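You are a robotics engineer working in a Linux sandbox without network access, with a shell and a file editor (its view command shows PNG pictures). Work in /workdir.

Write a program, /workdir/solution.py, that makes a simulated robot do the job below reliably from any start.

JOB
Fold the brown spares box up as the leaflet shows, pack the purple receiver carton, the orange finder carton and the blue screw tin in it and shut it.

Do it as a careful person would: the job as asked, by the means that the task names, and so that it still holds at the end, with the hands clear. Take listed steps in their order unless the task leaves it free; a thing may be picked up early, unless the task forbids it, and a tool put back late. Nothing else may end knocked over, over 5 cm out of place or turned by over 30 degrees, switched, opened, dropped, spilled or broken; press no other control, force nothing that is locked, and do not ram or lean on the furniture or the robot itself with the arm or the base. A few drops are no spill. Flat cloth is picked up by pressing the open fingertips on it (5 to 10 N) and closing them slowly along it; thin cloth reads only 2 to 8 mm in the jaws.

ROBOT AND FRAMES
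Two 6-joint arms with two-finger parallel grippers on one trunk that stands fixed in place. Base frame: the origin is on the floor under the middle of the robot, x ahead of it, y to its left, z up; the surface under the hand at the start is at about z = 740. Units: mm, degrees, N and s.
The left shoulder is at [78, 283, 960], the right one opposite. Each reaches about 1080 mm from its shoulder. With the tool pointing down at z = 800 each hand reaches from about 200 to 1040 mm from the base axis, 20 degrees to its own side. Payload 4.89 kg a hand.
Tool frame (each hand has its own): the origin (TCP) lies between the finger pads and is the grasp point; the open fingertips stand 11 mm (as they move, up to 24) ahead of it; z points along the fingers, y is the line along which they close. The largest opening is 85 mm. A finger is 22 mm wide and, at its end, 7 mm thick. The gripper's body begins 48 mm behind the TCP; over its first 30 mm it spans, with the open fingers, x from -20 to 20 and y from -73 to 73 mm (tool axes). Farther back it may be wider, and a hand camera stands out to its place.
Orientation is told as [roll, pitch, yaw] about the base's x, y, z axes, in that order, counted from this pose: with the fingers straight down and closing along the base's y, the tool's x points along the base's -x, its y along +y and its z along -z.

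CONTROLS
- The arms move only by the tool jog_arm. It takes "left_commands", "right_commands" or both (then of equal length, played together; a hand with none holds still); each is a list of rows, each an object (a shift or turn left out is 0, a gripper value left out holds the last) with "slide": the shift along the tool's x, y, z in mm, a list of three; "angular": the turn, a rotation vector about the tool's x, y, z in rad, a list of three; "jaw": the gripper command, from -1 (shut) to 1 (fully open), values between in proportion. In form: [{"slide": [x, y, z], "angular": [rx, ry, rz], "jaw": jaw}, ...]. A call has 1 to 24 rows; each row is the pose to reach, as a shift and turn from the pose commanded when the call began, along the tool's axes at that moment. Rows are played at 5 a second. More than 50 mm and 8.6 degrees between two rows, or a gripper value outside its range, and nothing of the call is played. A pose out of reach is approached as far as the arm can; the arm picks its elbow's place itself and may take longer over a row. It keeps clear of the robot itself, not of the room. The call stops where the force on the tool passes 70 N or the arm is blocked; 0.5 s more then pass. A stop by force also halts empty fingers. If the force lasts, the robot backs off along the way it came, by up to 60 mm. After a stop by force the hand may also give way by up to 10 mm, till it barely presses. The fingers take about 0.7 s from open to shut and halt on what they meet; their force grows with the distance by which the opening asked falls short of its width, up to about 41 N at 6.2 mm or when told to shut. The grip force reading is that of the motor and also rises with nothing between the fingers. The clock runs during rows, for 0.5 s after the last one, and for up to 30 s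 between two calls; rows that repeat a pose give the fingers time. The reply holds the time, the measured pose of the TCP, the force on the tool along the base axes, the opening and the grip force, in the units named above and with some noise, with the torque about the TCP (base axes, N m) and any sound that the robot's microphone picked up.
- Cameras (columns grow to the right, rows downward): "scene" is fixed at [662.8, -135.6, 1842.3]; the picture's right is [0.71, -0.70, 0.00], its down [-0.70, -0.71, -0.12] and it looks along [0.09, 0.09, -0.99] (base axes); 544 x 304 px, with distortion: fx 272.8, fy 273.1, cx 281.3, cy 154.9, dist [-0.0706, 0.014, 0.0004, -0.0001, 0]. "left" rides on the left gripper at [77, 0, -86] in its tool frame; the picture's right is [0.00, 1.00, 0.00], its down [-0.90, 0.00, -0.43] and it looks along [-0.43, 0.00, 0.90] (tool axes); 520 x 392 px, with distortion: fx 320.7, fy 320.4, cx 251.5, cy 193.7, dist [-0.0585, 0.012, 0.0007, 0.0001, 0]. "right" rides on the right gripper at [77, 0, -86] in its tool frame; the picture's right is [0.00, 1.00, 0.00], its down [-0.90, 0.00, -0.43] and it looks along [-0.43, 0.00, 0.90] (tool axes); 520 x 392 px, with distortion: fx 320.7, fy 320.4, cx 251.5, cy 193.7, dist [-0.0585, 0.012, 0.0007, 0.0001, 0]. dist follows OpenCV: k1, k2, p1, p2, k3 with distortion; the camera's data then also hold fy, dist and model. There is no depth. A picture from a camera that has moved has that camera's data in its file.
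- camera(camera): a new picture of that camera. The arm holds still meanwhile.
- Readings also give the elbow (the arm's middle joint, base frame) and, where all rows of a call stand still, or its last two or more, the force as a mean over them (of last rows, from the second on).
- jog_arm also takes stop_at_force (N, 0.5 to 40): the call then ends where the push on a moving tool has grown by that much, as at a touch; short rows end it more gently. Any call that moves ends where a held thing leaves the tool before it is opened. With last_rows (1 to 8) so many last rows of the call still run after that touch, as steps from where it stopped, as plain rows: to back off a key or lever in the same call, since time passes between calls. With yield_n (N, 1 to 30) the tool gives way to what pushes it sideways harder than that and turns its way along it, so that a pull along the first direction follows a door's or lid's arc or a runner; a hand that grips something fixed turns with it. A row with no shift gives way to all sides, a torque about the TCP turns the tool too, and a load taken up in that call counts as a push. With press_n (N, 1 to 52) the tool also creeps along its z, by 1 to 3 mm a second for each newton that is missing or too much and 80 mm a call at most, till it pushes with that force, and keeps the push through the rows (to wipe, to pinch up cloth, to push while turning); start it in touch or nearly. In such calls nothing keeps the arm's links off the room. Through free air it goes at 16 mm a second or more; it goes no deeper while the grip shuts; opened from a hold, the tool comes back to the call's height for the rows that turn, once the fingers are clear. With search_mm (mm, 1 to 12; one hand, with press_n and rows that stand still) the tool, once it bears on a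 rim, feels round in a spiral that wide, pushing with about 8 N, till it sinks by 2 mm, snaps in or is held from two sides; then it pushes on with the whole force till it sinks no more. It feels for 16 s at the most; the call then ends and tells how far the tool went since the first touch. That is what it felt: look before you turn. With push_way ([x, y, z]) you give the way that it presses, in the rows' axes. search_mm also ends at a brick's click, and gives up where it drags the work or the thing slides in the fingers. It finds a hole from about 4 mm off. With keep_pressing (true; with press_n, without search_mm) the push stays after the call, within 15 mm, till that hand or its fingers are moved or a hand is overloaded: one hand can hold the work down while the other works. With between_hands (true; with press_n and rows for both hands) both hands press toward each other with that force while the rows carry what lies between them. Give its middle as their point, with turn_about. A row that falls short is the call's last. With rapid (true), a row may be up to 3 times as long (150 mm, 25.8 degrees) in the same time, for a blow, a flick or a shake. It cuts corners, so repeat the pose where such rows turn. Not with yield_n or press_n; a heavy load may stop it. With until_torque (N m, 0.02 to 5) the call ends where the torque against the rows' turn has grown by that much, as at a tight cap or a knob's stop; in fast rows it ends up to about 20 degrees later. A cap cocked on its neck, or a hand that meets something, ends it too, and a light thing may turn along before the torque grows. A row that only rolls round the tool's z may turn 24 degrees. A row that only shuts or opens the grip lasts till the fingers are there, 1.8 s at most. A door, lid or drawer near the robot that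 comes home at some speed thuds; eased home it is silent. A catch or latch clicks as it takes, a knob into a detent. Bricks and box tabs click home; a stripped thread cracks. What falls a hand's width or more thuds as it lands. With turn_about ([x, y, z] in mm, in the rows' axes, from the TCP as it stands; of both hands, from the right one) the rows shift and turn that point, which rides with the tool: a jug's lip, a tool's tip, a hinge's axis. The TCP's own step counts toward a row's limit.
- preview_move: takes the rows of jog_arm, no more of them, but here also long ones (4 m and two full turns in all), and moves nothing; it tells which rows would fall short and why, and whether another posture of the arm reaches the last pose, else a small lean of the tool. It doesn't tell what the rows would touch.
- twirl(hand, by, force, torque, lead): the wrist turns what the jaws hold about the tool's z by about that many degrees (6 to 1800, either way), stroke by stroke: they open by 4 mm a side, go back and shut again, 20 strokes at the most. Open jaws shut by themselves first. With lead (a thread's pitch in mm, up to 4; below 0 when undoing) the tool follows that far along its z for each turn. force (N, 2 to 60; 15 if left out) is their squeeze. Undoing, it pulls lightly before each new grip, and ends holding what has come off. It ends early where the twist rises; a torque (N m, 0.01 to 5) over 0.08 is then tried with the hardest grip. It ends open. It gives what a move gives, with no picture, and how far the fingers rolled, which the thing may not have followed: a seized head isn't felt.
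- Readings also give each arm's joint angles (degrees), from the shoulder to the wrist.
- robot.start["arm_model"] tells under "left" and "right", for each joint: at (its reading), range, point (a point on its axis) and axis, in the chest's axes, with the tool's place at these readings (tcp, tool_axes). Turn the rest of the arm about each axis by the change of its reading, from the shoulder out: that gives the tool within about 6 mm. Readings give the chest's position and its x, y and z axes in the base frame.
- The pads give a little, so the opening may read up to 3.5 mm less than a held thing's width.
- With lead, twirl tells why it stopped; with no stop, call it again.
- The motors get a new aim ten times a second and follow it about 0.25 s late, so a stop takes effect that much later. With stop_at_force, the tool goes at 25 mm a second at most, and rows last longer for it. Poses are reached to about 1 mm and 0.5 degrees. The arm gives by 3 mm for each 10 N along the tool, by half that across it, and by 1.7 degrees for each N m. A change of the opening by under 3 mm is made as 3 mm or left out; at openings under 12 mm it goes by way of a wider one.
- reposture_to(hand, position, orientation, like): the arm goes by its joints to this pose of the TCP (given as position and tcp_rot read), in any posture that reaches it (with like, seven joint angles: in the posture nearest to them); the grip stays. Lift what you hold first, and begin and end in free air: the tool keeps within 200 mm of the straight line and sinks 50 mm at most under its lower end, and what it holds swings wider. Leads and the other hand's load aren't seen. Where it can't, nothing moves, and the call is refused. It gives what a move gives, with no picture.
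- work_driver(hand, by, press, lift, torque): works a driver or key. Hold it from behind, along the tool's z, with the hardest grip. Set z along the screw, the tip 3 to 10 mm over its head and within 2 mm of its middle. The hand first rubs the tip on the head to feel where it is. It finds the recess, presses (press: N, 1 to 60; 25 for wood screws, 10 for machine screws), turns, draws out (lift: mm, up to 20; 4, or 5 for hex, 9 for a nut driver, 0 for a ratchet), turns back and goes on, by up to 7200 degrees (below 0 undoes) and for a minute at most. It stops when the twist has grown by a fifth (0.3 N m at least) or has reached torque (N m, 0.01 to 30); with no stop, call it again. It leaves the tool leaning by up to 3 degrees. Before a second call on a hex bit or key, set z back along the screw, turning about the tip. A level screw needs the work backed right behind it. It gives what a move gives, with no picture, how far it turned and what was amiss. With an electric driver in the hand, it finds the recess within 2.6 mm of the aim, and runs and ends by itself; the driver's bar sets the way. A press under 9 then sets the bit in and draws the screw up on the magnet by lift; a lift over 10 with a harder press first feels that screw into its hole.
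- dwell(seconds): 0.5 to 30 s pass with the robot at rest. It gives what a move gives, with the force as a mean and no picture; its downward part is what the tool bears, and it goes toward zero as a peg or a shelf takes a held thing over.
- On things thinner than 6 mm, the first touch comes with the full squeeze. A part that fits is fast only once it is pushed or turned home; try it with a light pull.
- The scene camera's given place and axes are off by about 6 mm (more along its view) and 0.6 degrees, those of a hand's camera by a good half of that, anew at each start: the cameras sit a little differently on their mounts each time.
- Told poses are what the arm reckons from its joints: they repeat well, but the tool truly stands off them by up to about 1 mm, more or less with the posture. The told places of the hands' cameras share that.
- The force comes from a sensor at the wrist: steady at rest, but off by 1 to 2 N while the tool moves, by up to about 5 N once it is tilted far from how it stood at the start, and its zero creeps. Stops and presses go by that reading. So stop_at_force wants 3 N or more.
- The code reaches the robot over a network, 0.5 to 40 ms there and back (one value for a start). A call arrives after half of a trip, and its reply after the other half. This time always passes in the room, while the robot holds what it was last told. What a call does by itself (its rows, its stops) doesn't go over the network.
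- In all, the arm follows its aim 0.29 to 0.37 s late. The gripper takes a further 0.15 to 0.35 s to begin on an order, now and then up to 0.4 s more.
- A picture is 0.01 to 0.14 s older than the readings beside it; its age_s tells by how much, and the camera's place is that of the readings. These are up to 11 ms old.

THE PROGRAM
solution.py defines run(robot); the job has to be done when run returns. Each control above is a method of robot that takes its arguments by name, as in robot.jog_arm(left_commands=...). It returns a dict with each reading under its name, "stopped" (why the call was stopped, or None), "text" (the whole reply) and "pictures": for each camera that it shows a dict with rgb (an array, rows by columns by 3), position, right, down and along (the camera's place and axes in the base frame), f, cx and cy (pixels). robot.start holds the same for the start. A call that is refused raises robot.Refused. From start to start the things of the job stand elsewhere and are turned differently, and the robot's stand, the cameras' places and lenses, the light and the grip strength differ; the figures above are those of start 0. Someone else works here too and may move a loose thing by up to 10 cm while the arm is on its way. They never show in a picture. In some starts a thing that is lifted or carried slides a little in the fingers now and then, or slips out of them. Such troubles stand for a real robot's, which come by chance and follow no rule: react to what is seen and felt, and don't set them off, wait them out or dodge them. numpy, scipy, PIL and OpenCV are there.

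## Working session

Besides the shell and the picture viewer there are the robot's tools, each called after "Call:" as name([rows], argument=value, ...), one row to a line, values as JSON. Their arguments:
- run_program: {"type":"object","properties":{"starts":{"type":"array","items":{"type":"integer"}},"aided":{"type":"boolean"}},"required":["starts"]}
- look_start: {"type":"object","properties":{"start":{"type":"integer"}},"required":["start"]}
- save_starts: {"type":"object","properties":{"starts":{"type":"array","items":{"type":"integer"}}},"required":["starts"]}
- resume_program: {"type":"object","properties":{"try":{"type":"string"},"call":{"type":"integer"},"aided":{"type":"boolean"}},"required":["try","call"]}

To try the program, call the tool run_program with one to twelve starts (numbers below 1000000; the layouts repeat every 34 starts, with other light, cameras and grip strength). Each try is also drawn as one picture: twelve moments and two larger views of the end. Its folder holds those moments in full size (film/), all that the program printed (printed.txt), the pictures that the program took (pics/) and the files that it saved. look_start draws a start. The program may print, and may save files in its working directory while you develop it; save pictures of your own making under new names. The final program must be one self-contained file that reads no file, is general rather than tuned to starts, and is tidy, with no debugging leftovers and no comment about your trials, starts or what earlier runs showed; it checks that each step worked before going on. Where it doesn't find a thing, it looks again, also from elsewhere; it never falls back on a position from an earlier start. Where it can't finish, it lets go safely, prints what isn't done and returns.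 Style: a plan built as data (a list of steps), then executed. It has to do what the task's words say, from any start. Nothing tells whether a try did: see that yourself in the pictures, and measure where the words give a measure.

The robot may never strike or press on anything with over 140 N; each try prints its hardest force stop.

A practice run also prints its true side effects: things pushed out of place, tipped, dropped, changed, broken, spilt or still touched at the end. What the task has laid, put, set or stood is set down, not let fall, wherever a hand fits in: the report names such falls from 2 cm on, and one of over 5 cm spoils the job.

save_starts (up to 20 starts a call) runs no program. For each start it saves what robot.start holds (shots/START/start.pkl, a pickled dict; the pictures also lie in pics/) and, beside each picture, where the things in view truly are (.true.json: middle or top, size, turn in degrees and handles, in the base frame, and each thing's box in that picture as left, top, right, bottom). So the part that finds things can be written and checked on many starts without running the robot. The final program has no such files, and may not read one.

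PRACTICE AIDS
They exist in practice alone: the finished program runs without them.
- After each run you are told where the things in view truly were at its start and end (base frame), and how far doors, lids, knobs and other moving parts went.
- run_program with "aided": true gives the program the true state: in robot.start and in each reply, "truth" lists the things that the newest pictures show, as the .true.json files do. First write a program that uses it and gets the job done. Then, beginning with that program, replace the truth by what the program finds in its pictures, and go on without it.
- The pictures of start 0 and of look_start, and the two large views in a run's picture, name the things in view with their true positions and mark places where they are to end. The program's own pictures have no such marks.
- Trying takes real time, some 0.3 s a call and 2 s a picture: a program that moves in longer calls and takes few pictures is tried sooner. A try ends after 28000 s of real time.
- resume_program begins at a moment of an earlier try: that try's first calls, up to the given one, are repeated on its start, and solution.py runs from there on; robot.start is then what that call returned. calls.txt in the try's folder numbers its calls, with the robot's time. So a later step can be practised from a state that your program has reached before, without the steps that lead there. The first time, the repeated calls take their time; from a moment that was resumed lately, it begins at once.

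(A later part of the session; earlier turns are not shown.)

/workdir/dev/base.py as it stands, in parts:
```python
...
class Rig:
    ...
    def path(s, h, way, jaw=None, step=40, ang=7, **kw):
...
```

View /tmp/m1.png

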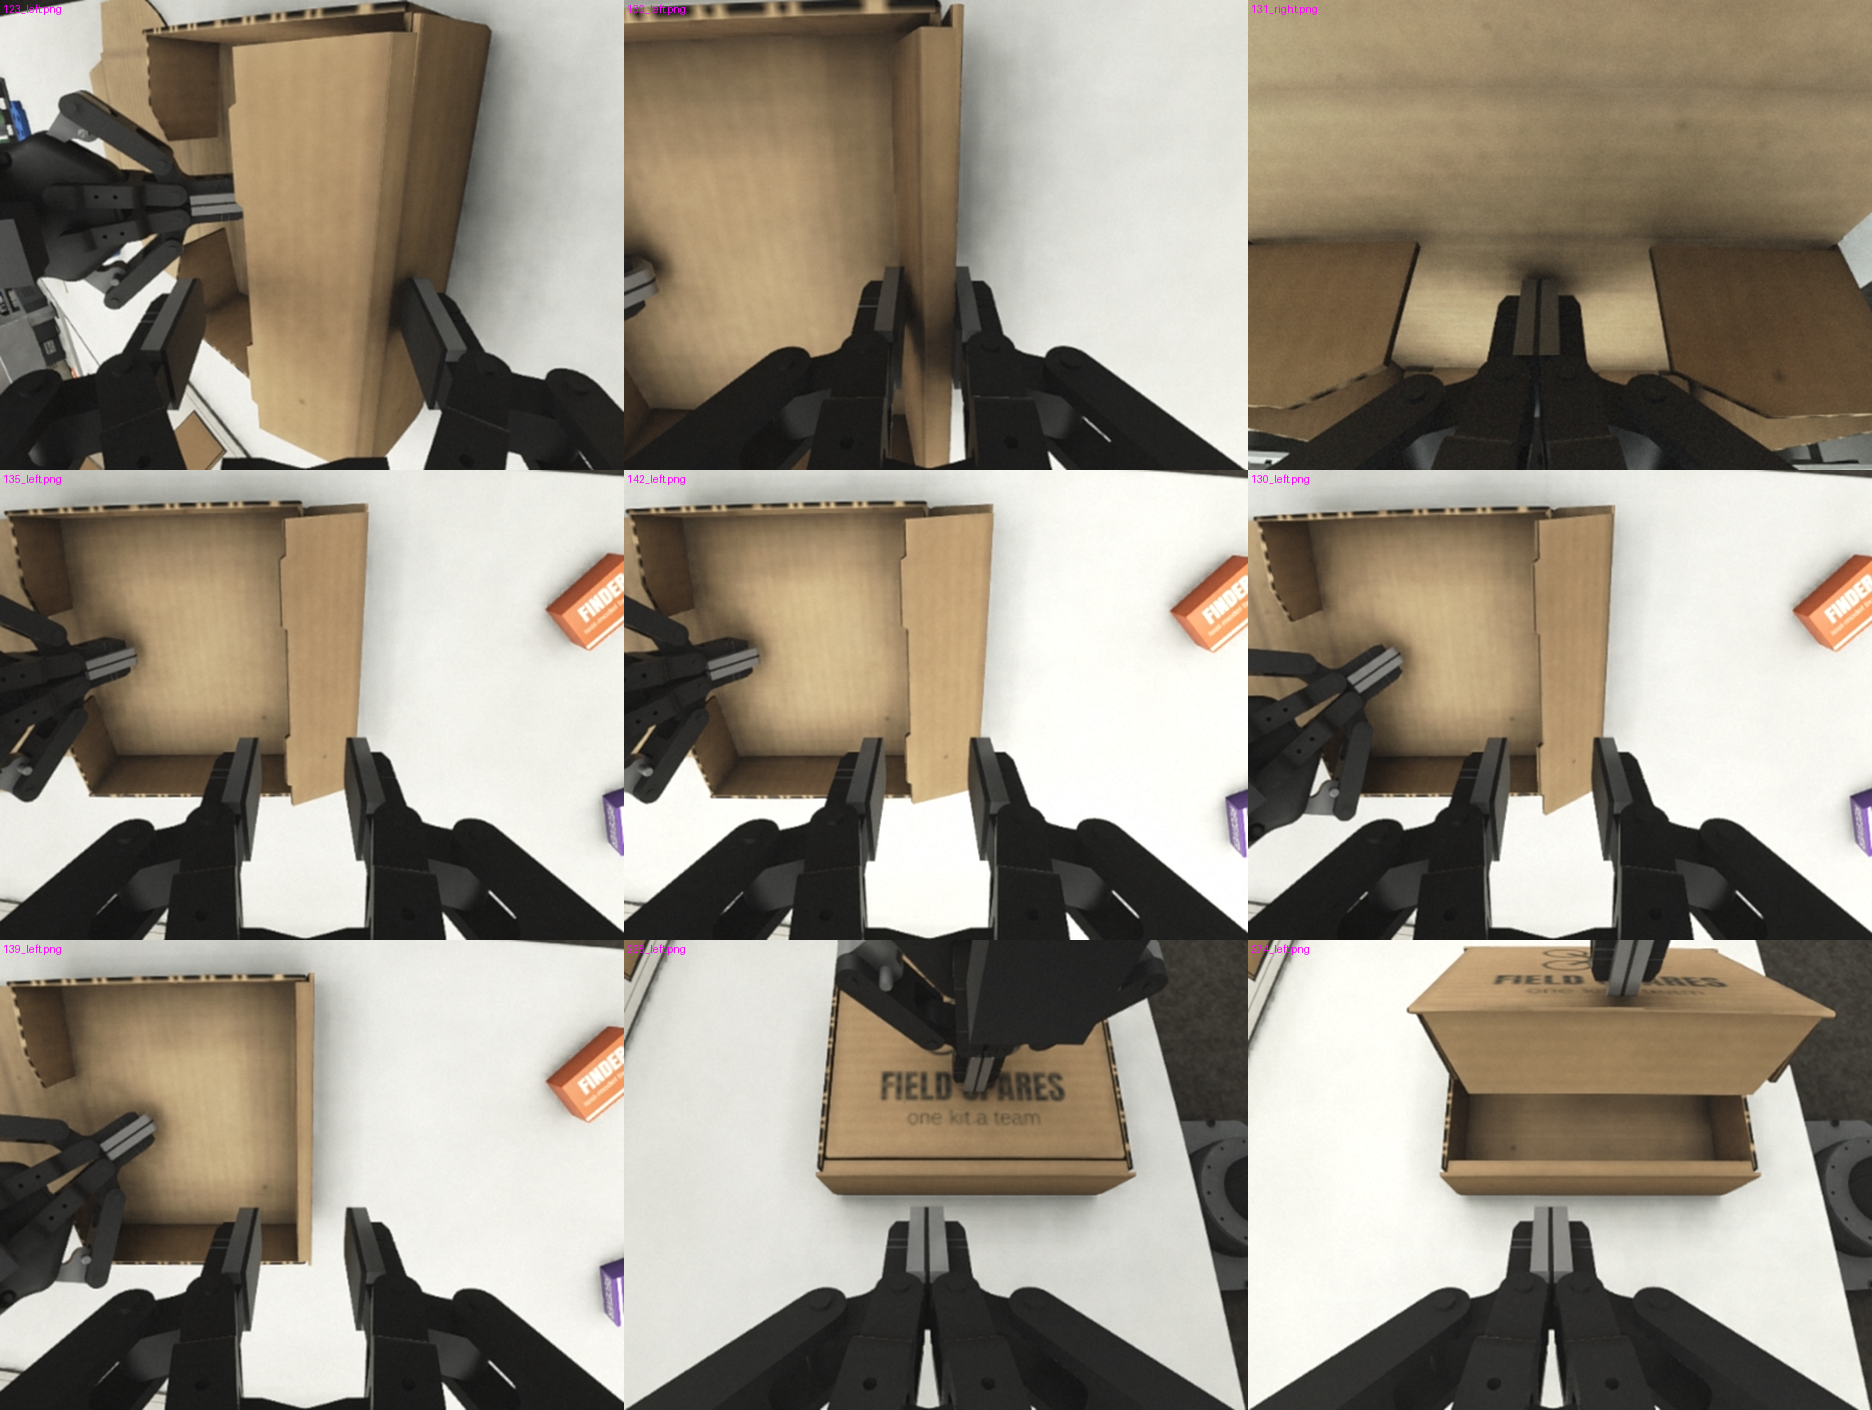

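```bash
cd /workdir; for r in 022 023; do echo == $r; grep -v '!' runs/${r}_start19/printed.txt | cut -c1-135 | head -34; done; python - <<'EOF'
import os,glob
for r in sorted(glob.glob('runs/0[34]*'))[-6:]:
    print(r, [ (os.path.basename(f), int(os.path.getmtime(f))%100000) for f in (r+'/solution.py', r+'/printed.txt', r+'/film.png')])
EOF
```

```text
== 022
bite [9,31s] tip [143.    0.6  -1.8] F [14.   0.5  0.7] box [-3. -0.] 0  
lift [10,35s] tip [70.5  0.7 29.1] F [1.8 0.  3.6] box [-3. -0.] 0 rs=133 
push [11,36s] tip [67.5  0.7 25.9] F [8.3 2.5 9.3] box [-3. -0.] 0 rbe=-9 rfe=-9 rs=140 
push [12,37s] tip [64.9  0.5 23. ] F [11.3  4.1 15.2] box [-3. -0.] 0 rbe=-23 rfe=-23 rs=146 
wait [13,57s] tip [62.6  0.6 19.8] F [4.2 1.9 9.1] box [-4. -0.] 0 rbe=-50 rfe=-50 rs=152 
back [14,59s] tip [115.8   0.1  79.7] F [ 0.1  0.1 -0.5] box [-4. -0.] 0 rbe=-26 rfe=-26 rs=91 
Traceback (most recent call last):
  File "solution.py", line 678, in run
    side(b, 1, 160, 20); side(b, -1, 170, 20)
                         ~~~~^^^^^^^^^^^^^^^^
  File "solution.py", line 664, in side
    hand, k = b.begin(ways, [(-s * 25, 0), (-s * 50, 0)], [{name: 90}, {name: 140}]); see(b)
              ~~~~~~~^^^^^^^^^^^^^^^^^^^^^^^^^^^^^^^^^^^^^^^^^^^^^^^^^^^^^^^^^^^^^^^
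  File "solution.py", line 536, in begin
    hand, rank, hold = self.cast(ways, spots, states)
                       ~~~~~~~~~^^^^^^^^^^^^^^^^^^^^^
  File "solution.py", line 512, in cast
    raise Trouble('the arms cannot get at the box')
<run_path>.Trouble: the arms cannot get at the box
== 023
bite [11,77s] tip [-145.1   -1.2    2.3] F [-23.   -0.5   0. ] box [-0. -1.] 1 ls=2 rbe=-26 rfe=-26 rs=91 
lift [12,81s] tip [-71.7   0.4  26.2] F [-4.3 -1.2  4.9] box [ 1. -1.] 1 lbe=-2 lfe=-2 ls=136 rbe=-26 rfe=-26 rs=91 
push [13,82s] tip [-69.    0.3  23.3] F [-9.8 -0.4 10.2] box [ 1. -1.] 1 lbe=-13 lfe=-13 ls=142 rbe=-26 rfe=-26 rs=91 
push [14,83s] tip [-66.8   0.3  20.4] F [-11.7   0.8  16.8] box [ 1. -1.] 1 lbe=-26 lfe=-26 ls=147 rbe=-26 rfe=-26 rs=91 
wait [15,103s] tip [-63.8  -0.2  14.7] F [-5.5 -0.5  7.8] box [-0. -2.] 1 lbe=-69 lfe=-69 ls=158 rbe=-26 rfe=-26 rs=91 
back [16,105s] tip [-115.2    0.6   79. ] F [ 0.1 -0.6  0.8] box [-0. -2.] 1 lbe=-39 lfe=-39 ls=94 rbe=-26 rfe=-26 rs=91 
left front ear [19,115s] tip [-58.7 -42.8  12.9] F [ 0.6 -0.8 -0.3] box [0. 0.] 0 lbe=-39 lfe=156 ls=88 rbe=-26 rfe=-26 rs=91 top=1 
back [20,117s] tip [ -58.  -102.2   79.6] F [-0.4  0.9  0. ] box [0. 0.] 0 lbe=-39 lfe=79 ls=87 rbe=-26 rfe=-26 rs=91 top=1 
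right front ear [28,134s] tip [ 60.9 -42.7  13.3] F [-0.1 -1.4  0. ] box [-2.   0.1] 0 lbe=-39 lfe=79 ls=87 rbe=-26 rfe=163 rs=86 top=1
back [29,136s] tip [  61.1 -102.    79.2] F [ 0.3 -0.3 -0.7] box [-3.   0.1] 0 lbe=-39 lfe=79 ls=87 rbe=-26 rfe=83 rs=85 top=1 
right back ear [39,161s] tip [63.  44.1 14.6] F [-0.5  0.7  0.4] box [-1.  0.] 0 lbe=-39 lfe=79 ls=87 rbe=160 rfe=83 rs=86 top=1 
back [40,163s] tip [ 62.4 103.3  80.2] F [0.5 0.4 0. ] box [-1.  0.] 0 lbe=-39 lfe=79 ls=87 rbe=85 rfe=83 rs=85 top=1 
left back ear [48,180s] tip [-64.4  42.2  13.4] F [0.5 0.4 0.4] box [0. 0.] 0 lbe=166 lfe=79 ls=86 rbe=85 rfe=83 rs=85 
back [49,182s] tip [-62.7 103.7  79.6] F [ 0.2 -0.   0. ] box [0. 0.] 0 lbe=85 lfe=79 ls=85 rbe=85 rfe=83 rs=85 
runs/035_start19 [('solution.py', 73328), ('printed.txt', 73389), ('film.png', 0)]
runs/036_start19 [('solution.py', 73458), ('printed.txt', 73538), ('film.png', 0)]
runs/037_start19 [('solution.py', 73636), ('printed.txt', 73771), ('film.png', 0)]
runs/038_start19 [('solution.py', 74024), ('printed.txt', 74300), ('film.png', 0)]
runs/039_start19 [('solution.py', 74374), ('printed.txt', 74548), ('film.png', 0)]
runs/040_start19 [('solution.py', 74621), ('printed.txt', 74902), ('film.png', 0)]
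```

```bash
cd /workdir; ls; ls src dev runs | head -120; wc -l src/*.py dev/*.py
```

```text
__pycache__
dev
pics
runs
shots
showtrue.py
solution.py
src
start0
dev:
aid.py
base.py
e1.py
e10.py
e2.py
e3.py
e4.py
e5.py
e6.py
e7.py
e8.py
e9.py
lib.py
lib2.py
mk.sh
mont.py
vis.py

runs:
003_start3
004_start3
005_start29
006_start19
007_start19
008_start19
009_start19
010_start19
011_start19
012_start19
013_start19
014_start19
015_start19
016_start19
017_start19
018_start19
019_start19
020_start19
021_start19
022_start19
023_start19
024_start19
025_start19
026_start19
027_start19
028_start19
029_start19
030_start19
031_start19
032_start19
033_start19
034_start19
035_start19
036_start19
037_start19
038_start19
039_start19
040_start19

src:
10_geometry.py
20_motion.py
40_bench.py
50_strokes.py
  269 src/10_geometry.py
  103 src/20_motion.py
  176 src/40_bench.py
   94 src/50_strokes.py
   32 dev/aid.py
   65 dev/base.py
   19 dev/e1.py
   29 dev/e10.py
    6 dev/e2.py
   20 dev/e3.py
   23 dev/e4.py
   32 dev/e5.py
   21 dev/e6.py
   48 dev/e7.py
   33 dev/e8.py
   40 dev/e9.py
   39 dev/lib.py
   41 dev/lib2.py
   11 dev/mont.py
   12 dev/vis.py
 1113 total
```

```bash
cd /workdir; cat src/10_geometry.py src/20_motion.py
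```

```text
import itertools
import math

import cv2
import numpy as np
from scipy.optimize import least_squares
from scipy.spatial import cKDTree
from scipy.spatial.distance import cdist
from scipy.spatial.transform import Rotation


class Trouble(Exception):
    """A step cannot be done or did not work."""


# ---------------------------------------------------------------- geometry

def vec(*values):
    return np.array(values, float)


EX, EY, UP = np.eye(3)
FINGERS_DOWN = np.diag([-1.0, 1.0, -1.0])


def sind(angle):
    return math.sin(math.radians(angle))


def cosd(angle):
    return math.cos(math.radians(angle))


def wrap(angle):
    return (angle + 180) % 360 - 180


def heading(v):
    return math.degrees(math.atan2(v[1], v[0]))


def level(angle):
    """The horizontal unit vector with this heading."""
    return vec(cosd(angle), sind(angle), 0)


def norm(v):
    return math.sqrt(float(np.dot(v, v)))


def unit(v):
    return np.asarray(v, float) / norm(v)


def cross(a, b):
    return vec(a[1] * b[2] - a[2] * b[1], a[2] * b[0] - a[0] * b[2], a[0] * b[1] - a[1] * b[0])


def turn(axis, angle):
    x, y, z = unit(axis)
    k = np.array([[0, -z, y], [z, 0, -x], [-y, x, 0]])
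    return np.eye(3) + sind(angle) * k + (1 - cosd(angle)) * k @ k


def tool_axes(z, x):
    """Tool axes with the fingers along z and the camera's side towards x."""
    z = unit(z)
    x = unit(x - z * np.dot(x, z))
    return np.column_stack([x, cross(z, x), z])


def leaning(x, towards=EX, lean=0.0):
    """Fingers down, then the wrist leant by some degrees towards a horizontal direction."""
    return turn(cross(UP, towards), lean) @ tool_axes(-UP, x)


class Frame:
    """A rigid placement: turns local points into the parent's."""

    def __init__(self, axes=np.eye(3), origin=np.zeros(3)):
        self.axes, self.origin = axes, np.asarray(origin, float)

    def __call__(self, points):
        return np.asarray(points, float) @ self.axes.T + self.origin

    def local(self, points):
        return (np.asarray(points, float) - self.origin) @ self.axes

    def then(self, inner):
        return Frame(self.axes @ inner.axes, self(inner.origin))

    @property
    def yaw(self):
        return heading(self.axes[:, 0])


def standing(x, y, z, yaw):
    return Frame(turn(UP, yaw), (x, y, z))


# ---------------------------------------------------------------- the box
# Box frame: origin on the table under the middle of the floor panel, y towards the lid.

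CARD = 3.0
SIDE_X, WALL_Y, EAR_Y, WING_X = 86.5, 76.5, 73.4, 81.8
WALL_H, SIDE_H = 48.0, 48.5
TOP_Y, INNER_Y, INNER_END = -124.5, -131.5, -177.0
LID_Y, FLAP_Y, FLAP_END, WING_END = 124.7, 267.8, 307.5, 121.8


def both_halves(half):
    return half + [(-x, y) for x, y in reversed(half)]


def make_panels():
    """name: (parent, point on the crease, folding axis, outline in the flat blank)"""
    panels = {
        'floor': (None, (0, 0), EX, both_halves([(SIDE_X, -WALL_Y), (SIDE_X, WALL_Y)])),
        'front': ('floor', (0, -WALL_Y), -EX, both_halves([(88, TOP_Y), (88, -WALL_Y)])),
        'top': ('front', (0, TOP_Y), -EX, both_halves([(83.5, INNER_Y), (83.5, TOP_Y)])),
        'inner': ('top', (0, INNER_Y), -EX, both_halves(
            [(29.5, INNER_END), (31.5, -180), (63, -180), (65, INNER_END), (81.5, INNER_END), (83.5, INNER_Y)])),
        'back': ('floor', (0, WALL_Y), EX, both_halves([(SIDE_X, WALL_Y), (SIDE_X, LID_Y)])),
        'lid': ('back', (0, LID_Y), EX, both_halves([(WING_X, LID_Y), (WING_X, FLAP_Y)])),
        'flap': ('lid', (0, FLAP_Y), EX, both_halves([(77, FLAP_Y), (65, FLAP_END)])),
    }
    for s, side in ((1, 'right'), (-1, 'left')):
        halves = {
            'side': ('floor', (SIDE_X, 0), -s * EY,
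                     [(SIDE_X, -EAR_Y), (135, -EAR_Y), (135, EAR_Y), (SIDE_X, EAR_Y)]),
            'front ear': (side + ' side', (111, -EAR_Y), -EX,
                          [(90, -EAR_Y), (90, -132.5), (123, -132.5), (133, -112), (133, -EAR_Y)]),
            'back ear': (side + ' side', (111, EAR_Y), EX,
                         [(90, EAR_Y), (133, EAR_Y), (133, 109), (123, 128.5), (90, 128.5)]),
            'wing': ('lid', (WING_X, 196), -s * EY,
                     [(WING_X, 131), (89, 132.5), (98, 138), (107, 148), (115, 161), (WING_END, 176),
                      (WING_END, 246), (WING_X, 261)]),
        }
        for name, (parent, (x, y), axis, outline) in halves.items():
            panels[side + ' ' + name] = (parent, (s * x, y), axis, [(s * u, v) for u, v in outline])
    return panels


PANELS = make_panels()
NAMED_SIDE = {1: 'right', -1: 'left'}


def panel_frames(folds):
    """For each panel, the placement that takes its flat coordinates into the box frame."""
    frames = {}
    for name, (parent, (x, y), axis, _) in PANELS.items():
        crease, axes = vec(x, y, CARD / 2), turn(axis, folds.get(name, 0.0))
        own = Frame(axes, crease - axes @ crease)
        frames[name] = frames[parent].then(own) if parent else own
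    return frames


def along_outline(outline, spacing):
    points = []
    for a, b in zip(np.array(outline, float), np.roll(outline, -1, 0)):
        count = max(1, round(norm(b - a) / spacing))
        points += [a + (b - a) * k / count for k in range(count)]
    return np.array(points)


def panel_points(outline, spacing=9):
    polygon = np.float32(outline)
    low, high = polygon.min(0), polygon.max(0)
    grid = [(x, y) for x in np.arange(low[0], high[0], spacing) for y in np.arange(low[1], high[1], spacing)
            if cv2.pointPolygonTest(polygon, (float(x), float(y)), False) > 0]
    flat = np.vstack([along_outline(outline, spacing / 2), np.reshape(grid, (-1, 2))])
    return np.column_stack([flat, np.full(len(flat), CARD / 2)])


PANEL_POINTS = {name: panel_points(panel[3]) for name, panel in PANELS.items()}


def box_points(folds, names=PANELS):
    frames = panel_frames(folds)
    return np.vstack([frames[name](PANEL_POINTS[name]) for name in names])


# ---------------------------------------------------------------- the arms

HANDS = {'left': 1, 'right': -1}
OTHER = {'left': 'right', 'right': 'left'}
UPPER_ARM, FOREARM, WRIST_OFFSET, WRIST_LINK, TOOL_LENGTH = 425.0, 392.2, 134.0, 100.0, 242.0
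FINGER_HALF_WIDTH, FINGER_THICK, SHUT_HALF_THICK, WIDEST = 11.0, 7.0, 5.7, 85.0
CAMERA_AT = vec(77, 0, -86)


def tip_ahead(opening):
    """How far the fingertips stand ahead of the TCP."""
    swing = 37.6 - (WIDEST - opening) / 2
    return 11 + 0.9 * (math.sqrt(57.15 ** 2 - swing ** 2) - 43.04)


class Pose:
    """A hand's pose, given by the point midway between its fingertips."""

    def __init__(self, tip, axes, opening=0.0):
        self.tip, self.axes, self.opening = np.asarray(tip, float), axes, opening

    @property
    def tcp(self):
        return self.tip - self.axes[:, 2] * tip_ahead(self.opening)

    def shifted(self, by):
        return Pose(self.tip + by, self.axes, self.opening)

    def at_height(self, z):
        return self.shifted(UP * (z - self.tip[2]))

    def opened(self, opening):
        return Pose(self.tip, self.axes, opening)

    def flipped(self):
        return Pose(self.tip, self.axes * vec(-1, -1, 1), self.opening)

    def placed(self, frame):
        return Pose(frame(self.tip), frame.axes @ self.axes, self.opening)


def hand_balls(opening):
    """Balls (x, y, z, radius) in the tool frame that cover the hand; the 12 of the pads come first."""
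    tip, gap = tip_ahead(opening), opening / 2
    pads = [(x, s * (gap + 3.5), tip - back, 5.5) for s in (1, -1) for x in (-6, 6) for back in (5.5, 18, 31)]
    links = []
    for s in (1, -1):
        knuckle, root = vec(0, s * (gap + 16), tip - 50), vec(0, s * 54, -60 - opening * 0.28)
        links += [(*(knuckle + (root - knuckle) * k), 14) for k in (0, 0.33, 0.67, 1)]
        links += [(x, s * (gap + 3), tip - 52, 10) for x in (-9, 9)]
    body = [(0, -16, -68, 22), (0, 16, -68, 22), (80, 0, -96, 21), (55, 0, -110, 12), (-48, 0, -100, 23)]
    body += [(0, 0, z, 44) for z in (-112, -145, -180, -220, -260)]
    return np.array(pads + links + body)


class Posture:
    """How an arm stands for a pose: its reserve of reach, its last joint, and balls that cover it."""

    def __init__(self, shoulder, pose):
        s = np.sign(shoulder[1])
        z = pose.axes[:, 2]
        wrist = pose.tcp - TOOL_LENGTH * z
        out = wrist - shoulder
        facing = heading(out) + s * math.degrees(math.asin(min(1, WRIST_OFFSET / norm(out[:2]))))
        ahead, aside = level(facing), level(facing + 90)
        self.link = unit(cross(z, aside))
        bend = wrist - WRIST_LINK * self.link
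        end = bend + s * WRIST_OFFSET * aside
        span = norm(end - shoulder)
        self.reserve = min(UPPER_ARM + FOREARM - span, span - 230)
        self.spin = math.degrees(math.atan2(-z @ cross(self.link, -pose.axes[:, 0]), -self.link @ pose.axes[:, 0]))
        cosine = (UPPER_ARM ** 2 + span ** 2 - FOREARM ** 2) / (2 * UPPER_ARM * span)
        rise = math.atan2(end[2] - shoulder[2], (end - shoulder) @ ahead) + math.acos(min(1, cosine))
        elbow = shoulder + UPPER_ARM * (math.cos(rise) * ahead + math.sin(rise) * UP)
        limbs = ((bend - 20 * self.link, wrist, 4, 44), (end + 22 * s * aside, bend, 5, 44), (end, elbow, 8, 46),
                 (elbow - 138 * s * aside, shoulder - 138 * s * aside, 6, 62))
        hand = hand_balls(pose.opening)
        self.centres = np.vstack([hand[:, :3] @ pose.axes.T + pose.tcp]
                                 + [a + np.outer(np.arange(n) / (n - 1), b - a) for a, b, n, _ in limbs])
        self.radii = np.concatenate([hand[:, 3]] + [np.full(n, r) for _, _, n, r in limbs])

    @property
    def possible(self):
        return self.reserve > 6 and abs(self.spin) < 168

    def gap_to(self, centres, radii):
        return float((cdist(self.centres, centres) - radii - self.radii[:, None]).min())


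# ---------------------------------------------------------------- moving

ROW_MM, ROW_DEGREES, ROWS_A_CALL = 45.0, 8.0, 24


def in_steps(start, goals, step=ROW_MM):
    """Poses along straight lines through the goals, no farther apart than a row may be."""
    poses = []
    for goal in goals:
        twist = Rotation.from_matrix(start.axes.T @ goal.axes).as_rotvec()
        count = max(1, math.ceil(norm(goal.tip - start.tip) / step), math.ceil(norm(goal.tcp - start.tcp) / ROW_MM),
                    math.ceil(math.degrees(norm(twist)) / ROW_DEGREES))
        for k in np.arange(1, count + 1) / count:
            poses.append(Pose(start.tip + (goal.tip - start.tip) * k,
                              start.axes @ Rotation.from_rotvec(twist * k).as_matrix(),
                              start.opening + (goal.opening - start.opening) * k))
        start = goal
    return poses


class Arms:
    """Plays poses on the robot and keeps the latest readings."""

    def __init__(self, robot):
        self.robot, self.reply = robot, robot.start
        model, chest = robot.start['arm_model'], vec(*robot.start['chest position'])
        self.shoulder = {hand: chest + model[hand]['point'][0] for hand in HANDS}
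        self.aim = {hand: self.measured(hand) for hand in HANDS}
        self.laden = {hand: False for hand in HANDS}

    def measured(self, hand):
        axes = Rotation.from_euler('xyz', self.reply[hand + '_tcp_rot'], degrees=True).as_matrix() @ FINGERS_DOWN
        opening = min(WIDEST, max(0.0, self.reply[hand + '_opening']))
        return Pose(self.reply[hand + '_position'] + axes[:, 2] * tip_ahead(opening), axes, opening)

    def force(self, hand):
        return vec(*self.reply.get(hand + '_mean force', self.reply.get(hand + '_wrist_force')))

    def posture(self, hand, pose=None):
        return Posture(self.shoulder[hand], pose or self.aim[hand])

    def play(self, hand, poses, **options):
        """Plays the poses, one a row. Returns False if the hand was stopped on the way."""
        if min(pose.tip[2] for pose in poses) < 732:
            raise Trouble('too low')
        for first in range(0, len(poses), ROWS_A_CALL):
            start, rows = self.aim[hand], []
            for pose in poses[first:first + ROWS_A_CALL]:
                row = {'slide': (start.axes.T @ (pose.tcp - start.tcp)).tolist(),
                       'angular': Rotation.from_matrix(start.axes.T @ pose.axes).as_rotvec().tolist()}
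                if not self.laden[hand]:
                    row['jaw'] = min(1.0, 2 * pose.opening / WIDEST - 1)
                rows.append(row)
            self.reply = self.robot.jog_arm(**{hand + '_commands': rows}, **options)
            self.aim[hand] = pose
            if self.reply['stopped'] or 'out of reach' in self.reply['text']:
                self.resume_from_readings(hand)
                return False
        return True

    def resume_from_readings(self, hand):
        now, opening = self.measured(hand), self.aim[hand].opening
        self.aim[hand] = Pose(now.tcp + now.axes[:, 2] * tip_ahead(opening), now.axes, opening)

    def glide(self, hand, *goals, step=ROW_MM):
        if not self.play(hand, in_steps(self.aim[hand], goals, step)):
            raise Trouble(f'the {hand} hand was stopped on its way ({self.reply["stopped"] or "out of reach"})')

    def touch(self, hand, goal, force=4.0, step=4.0):
        """Moves towards the goal until the hand meets something; tells whether it did."""
        return not self.play(hand, in_steps(self.aim[hand], [goal], step), stop_at_force=force)

    def press(self, hand, force, goals=(), step=ROW_MM, keep=False):
        """Presses straight down, standing still or sliding through the goals."""
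        here = self.aim[hand]
        poses = in_steps(here, goals, step) if goals else [here] * 8
        options = {'keep_pressing': True} if keep else {}
        return self.play(hand, poses, press_n=force, push_way=(here.axes.T @ -UP).tolist(), **options)

    def lift_off(self, hand, by):
        """Ends a press by rising, and takes up the hand's pose anew."""
        self.play(hand, in_steps(self.aim[hand], [self.aim[hand].shifted(UP * by)], 15))
        self.resume_from_readings(hand)

    def wait(self, seconds):
        self.reply = self.robot.dwell(seconds=seconds)

    def swing(self, hand, start, goal):
        """Poses along a straight line that keep the last joint between its start and its goal."""
        spins = [self.posture(hand, pose).spin for pose in (start, goal)]
        tilt = math.degrees(norm(goal.axes[:, 2] - start.axes[:, 2]))
        count = max(1, math.ceil(norm(goal.tip - start.tip) / (ROW_MM - 3)),
                    math.ceil(math.hypot(spins[1] - spins[0], tilt) / (ROW_DEGREES - 1)))
        poses, x = [], start.axes[:, 0]
        for k in np.arange(1, count + 1) / count:
            z = unit(start.axes[:, 2] * (1 - k) + goal.axes[:, 2] * k)
            pose = Pose(start.tip * (1 - k) + goal.tip * k, tool_axes(z, x), start.opening * (1 - k) + goal.opening * k)
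            pose.axes = turn(-z, spins[0] * (1 - k) + spins[1] * k - self.posture(hand, pose).spin) @ pose.axes
            poses.append(pose)
            x = pose.axes[:, 0]
        return poses
```

```bash
cd /workdir; cat src/40_bench.py src/50_strokes.py
```

```text
# ---------------------------------------------------------------- sharing the bench between two arms

ARM_GAP, THING_GAP, CARD_GAP, HOVER = 25.0, 20.0, 5.0, 80.0


def thinned(poses, count=7):
    return [poses[k] for k in sorted({round(k) for k in np.linspace(0, len(poses) - 1, count)})]


def gap_between(posture, tree, first=0):
    """The gap between an arm's balls, from the given one on, and a set of points."""
    return float((tree.query(posture.centres[first:])[0] - posture.radii[first:]).min())


class Bench:
    """What is known of the table, and the ways of the arms over it."""

    def __init__(self, robot):
        self.robot, self.arms = robot, Arms(robot)
        self.table = 740.0
        self.box, self.folds = None, {}
        self.things = {}
        self.holding = None

    def obstacles(self, but=None):
        return cKDTree(np.vstack([[vec(0, 0, -1e4)]] + [p for name, p in self.things.items() if name != but]))

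    def card(self, *states):
        return cKDTree(self.box(np.vstack([box_points({**self.folds, **state}) for state in states or [{}]])))

    def route(self, hand, goal):
        """A clear way from where the hand is to the goal, or None."""
        arms, start = self.arms, self.arms.aim[hand]
        other, things, card = arms.posture(OTHER[hand]), self.obstacles(), self.card()

        def gaps(pose):
            posture = arms.posture(hand, pose)
            return vec(posture.reserve, posture.gap_to(other.centres, other.radii), gap_between(posture, things),
                       gap_between(posture, card), (posture.centres[:, 2] - posture.radii).min() - self.table)

        wanted = np.minimum(vec(6, ARM_GAP, THING_GAP, 12, 12), np.minimum(gaps(start), gaps(goal)) - 3)
        ways = [[]]
        for height in self.table + vec(110, 170, 240, 320, 400):
            above = [pose.at_height(max(height, pose.tip[2])) for pose in (start, goal)]
            back = [pose.shifted(-pose.axes[:, 2] * max(0, height - pose.tip[2])) for pose in (start, goal)]
            ways += [above, back, [above[0], back[1]], [back[0], above[1]]]
            ways += [[ends[0], rest.at_height(height), ends[1]]
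                     for rest in self.rests(hand)[:2] for ends in (above, back)]
        for way in ways:
            poses = [start]
            for pose in way + [goal]:
                leg = arms.swing(hand, poses[-1], pose)
                if any((gaps(step) < wanted).any() for step in leg):
                    break
                poses += leg
            else:
                return poses[1:]
        return None

    def rests(self, hand):
        s = HANDS[hand]
        return [Pose(vec(x, s * y, self.table + z), leaning(level(180 - s * 30)), self.arms.aim[hand].opening)
                for x, y, z in ((520, 300, 200), (420, 200, 200), (450, 480, 200), (330, 330, 330), (450, 420, 380))]

    def park(self, hand, clear_of=()):
        """Takes a hand back to its own side, well away from the given postures of the other arm."""
        self.let_go(hand)
        things = self.obstacles()
        for rest in self.rests(hand):
            posture = self.arms.posture(hand, rest)
            if gap_between(posture, things) > 2 * THING_GAP and all(
                    posture.gap_to(other.centres, other.radii) > 3 * ARM_GAP for other in clear_of):
                way = self.route(hand, rest)
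                if way:
                    return self.arms.glide(hand, *way)
        raise Trouble(f'the {hand} arm finds no place out of the way')

    def travel(self, hand, goal, then=()):
        """Brings a hand to the goal. An idle arm first makes room for that, and for the poses that follow."""
        other = OTHER[hand]
        postures = [self.arms.posture(hand, pose) for pose in (goal, *then)]
        idle = self.arms.posture(other)
        busy = self.holding and self.holding[0] == other
        crowded = not busy and min(p.gap_to(idle.centres, idle.radii) for p in postures) < ARM_GAP
        way = None if crowded else self.route(hand, goal)
        if not way and not busy:
            self.park(other, postures)
            way = self.route(hand, goal)
        if not way:
            raise Trouble(f'the {hand} hand finds no clear way')
        self.arms.glide(hand, *way)

    def room_for(self, hand, poses, things):
        """The arm's postures along these poses, or None if one is out of reach or too near a thing."""
        postures = [self.arms.posture(hand, pose) for pose in poses]
        steady = all(abs(a.spin - b.spin) < 120 for a, b in zip(postures, postures[1:]))
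        if steady and all(p.possible and gap_between(p, things) > THING_GAP for p in postures):
            return postures
        return None

    def holds(self, hand, spots, states, things):
        """(pose, posture) for each way in which this hand can press on one of the spots."""
        card, found = self.card(*states), []
        for spot, direction, lean, facing in itertools.product(spots, range(0, 360, 30), (15, 30, 42), (-1, 1)):
            towards = level(direction)
            tip = vec(*spot, (51 if spot[1] == -73 else CARD) + FINGER_HALF_WIDTH * sind(lean))
            if spot[1] == -73:
                if direction != 270 or lean < 30: continue
                tip = vec(spot[0], -73 + 9, 51 + FINGER_HALF_WIDTH * sind(lean))
            pose = Pose(tip, leaning(facing * towards, towards, lean)).placed(self.box)
            posture = self.arms.posture(hand, pose)
            if posture.possible and gap_between(posture, things) > THING_GAP and \
                    gap_between(posture, card, 12) > CARD_GAP and \
                    (posture.centres[12:, 2] - posture.radii[12:]).min() > self.table + 15:
                found.append((pose, posture))
        return found

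    def cast(self, ways, spots=(), states=({},)):
        """Picks the hand and the way for a stroke, and where the other hand holds the box meanwhile."""
        things, options = self.obstacles(), []
        for hand in HANDS:
            holds = None
            for rank, way in enumerate(ways):
                postures = self.room_for(hand, [pose.placed(self.box) for pose in thinned(way)], things)
                if not postures:
                    continue
                merit = min(min(p.reserve for p in postures), 60) / 3 - 2 * rank
                if not spots:
                    options.append((merit, hand, rank, None))
                    continue
                if holds is None:
                    holds = self.holds(OTHER[hand], spots, states, things)
                    if self.holding and self.holding[0] == OTHER[hand] and self.holding[2] in spots:
                        holds.append((self.holding[1], self.arms.posture(OTHER[hand], self.holding[1])))
                centres, radii = np.vstack([p.centres for p in postures]), np.hstack([p.radii for p in postures])
                for pose, posture in holds:
                    gap = posture.gap_to(centres, radii)
                    if gap > ARM_GAP:
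                        kept = 25 * bool(self.holding and pose is self.holding[1])
                        comfort = min(gap, 70) / 2 + min(posture.reserve, 60) / 6 + 30 * -pose.axes[2, 2]
                        options.append((merit + comfort + kept, hand, rank, pose))
        if not options:
            raise Trouble('the arms cannot get at the box')
        _, hand, rank, hold = max(options, key=lambda option: option[0])
        return hand, rank, hold

    def hold(self, hand, pose, force):
        """Presses the box to the table and keeps it there."""
        if self.holding and self.holding[1] is pose:
            return
        self.let_go()
        self.travel(hand, pose.at_height(self.table + HOVER), [pose])
        self.arms.glide(hand, pose.shifted(UP * 5))
        if not self.arms.touch(hand, pose.shifted(UP * -8)):
            raise Trouble('the holding hand does not meet the box')
        self.arms.press(hand, force, keep=True)
        self.holding = hand, pose, tuple(np.round(self.box.local(pose.tip)[:2]))

    def let_go(self, hand=None):
        if self.holding and hand in (None, self.holding[0]):
            hand, self.holding = self.holding[0], None
            self.arms.lift_off(hand, 30)
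            self.arms.glide(hand, self.arms.aim[hand].at_height(self.table + HOVER))

    def begin(self, ways, spots=(), states=({},), force=50):
        """Sets both hands up for a stroke. Returns the working hand and the number of its way."""
        hand, rank, hold = self.cast(ways, spots, states)
        if hold:
            self.hold(OTHER[hand], hold, force)
        else:
            self.let_go()
        way = [pose.placed(self.box) for pose in thinned(ways[rank])]
        self.travel(hand, way[0], way[1:])
        return hand, rank


# ---------------------------------------------------------------- folding strokes, in the box frame

def flap_stroke(crease, out, reach, over, bite, facing, final_lean):
    """A shut fingertip bears on a flat panel's cut edge, lifts it by friction and pushes it over."""

    def corner(across, z, lean=0):
        offset = FINGER_HALF_WIDTH * (out * cosd(lean) - UP * sind(lean))
        return Pose(vec(*crease, z) + out * across + offset, leaning(facing * out, out, lean))

    poses = [corner(reach + 7, HOVER), corner(reach + 7, 0.6), corner(reach - 1, 0.6)]
    for a in range(5, 51, 5):
        r = reach - bite - 0.08 * a
        poses.append(corner(r * cosd(a) + 1.5 * sind(a), 1.0 + r * sind(a) - 1.5 * cosd(a) + 0.12 * a))
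    height = reach * sind(50)
    poses += [corner(reach * cosd(a) - 2, height) for a in (65, 78)]
    poses += [corner(height * cosd(a) + 1.5 * sind(a), 1.5 + height * sind(a) - 1.5 * cosd(a), lean)
              for a, lean in zip(np.linspace(95, over, 7), np.minimum(np.arange(7) * 5, final_lean))]
    return poses


def ear_stroke(s, end, side_angle, over, x):
    """A shut fingertip sweeps round an ear's crease and takes the ear along."""
    axes = leaning(x)
    crease = vec(s * (SIDE_X + 20 / math.tan(math.radians(side_angle))), end * EAR_Y, 14)
    poses = []
    for a in np.linspace(-40, over, 13):
        along, behind = vec(-s * sind(a), end * cosd(a), 0), vec(s * cosd(a), end * sind(a), 0)
        stand_off = 1.5 + FINGER_HALF_WIDTH * abs(behind @ axes[:, 0]) + SHUT_HALF_THICK * abs(behind @ axes[:, 1])
        poses.append(Pose(crease + 37 * along + stand_off * behind, axes))
    return [poses[0].at_height(HOVER)] + poses


def front_stroke(bite, facing):
    """A shut fingertip lifts the front wall by the inner wall's edge, stands it up and creases its top."""
    axes, reach = leaning(facing * -EY), -INNER_END - WALL_Y

    def corner(y, z):
        return Pose(vec(0, y - WALL_Y - FINGER_HALF_WIDTH, z), axes)

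    poses = [corner(-reach - 7, HOVER), corner(-reach - 7, 0)]
    for a in np.arange(0, 91, 3):
        sink = max(0, a - 45) * 0.6
        poses.append(corner(-(reach - bite) * cosd(a) - 1.5 * sind(a), 1.0 + reach * sind(a) - 1.5 * cosd(a) - sink))
    poses += [corner(24 * sind(a), 49.5 + 24 * cosd(a)) for a in range(15, 91, 15)]
    return poses + [corner(24, 48)]


def rolling_stroke(wall_angle, facing):
    """One pad stands the front wall up and backs it, while the other rolls the inner wall down over the ears."""

    def outer_pad(y, z, lean, opening):
        across = vec(0, cosd(lean), sind(lean))
        return Pose(vec(0, y, z) + across * opening / 2, leaning(facing * EX, -EY, lean), opening)

    def on_wall(angle, off):
        return -WALL_Y - 40 * cosd(angle) - off * sind(angle), 1.5 + 40 * sind(angle) - off * cosd(angle)

    first = outer_pad(*on_wall(wall_angle, 11), 45, 80)
    poses = [first.shifted(-first.axes[:, 2] * 60), first]
    poses += [outer_pad(*on_wall(a, 1.5), 48, w) for a, w in zip(np.linspace(wall_angle, 92, 6), np.linspace(80, 72, 6))]
    face = -WALL_Y - 0.5
    poses += [outer_pad(face, z, 48, w) for z, w in ((44, 62), (44, 54), (44, 54), (36, 55), (27, 56), (18, 56))]
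    for b, lean in ((0, 42), (10, 38), (20, 33), (30, 27), (40, 21), (50, 15), (60, 10), (70, 5), (80, 1)):
        y, z = -WALL_Y + 7 + 31 * cosd(b) + 1.5 * sind(b), 49.5 - 31 * sind(b) + 1.5 * cosd(b)
        poses.append(outer_pad(face, z - (y - face) * sind(lean) / cosd(lean), lean, (y - face) / cosd(lean)))
    return poses


LID_REACH = FLAP_Y + CARD / 2 - WALL_Y


def lid_corner(y, z, facing):
    return Pose(vec(0, WALL_Y + y + FINGER_HALF_WIDTH, z), leaning(facing * EY))


def raising_stroke(bite, facing):
    """A shut fingertip bears on the lid's far end and lifts the lid and the back wall upright."""
    poses = [lid_corner(LID_REACH + 7, z, facing) for z in (HOVER, 0.6)] + [lid_corner(LID_REACH - 1, 0.6, facing)]
    for a in np.arange(2, 99, 3):
        sink = max(0, a - 40) * 0.4
        poses.append(lid_corner((LID_REACH - bite) * cosd(a) + 1.5 * sind(a),
                                1.0 + LID_REACH * sind(a) - 1.5 * cosd(a) - sink, facing))
    return poses


def shutting_stroke(start_angle, facing):
    """A shut fingertip pushes the lid up from behind, over and down."""
    poses = [lid_corner(LID_REACH * cosd(a) + 1.5, LID_REACH * sind(a) - 20, facing)
             for a in np.linspace(start_angle - 7, 90, 10)]
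    poses += [lid_corner(-124 * sind(a) + 1.5 * cosd(a), 49.5 + 124 * cosd(a) + 1.5 * sind(a), facing)
              for a in range(5, 91, 5)]
    return [poses[0].shifted(UP * 50)] + poses
```

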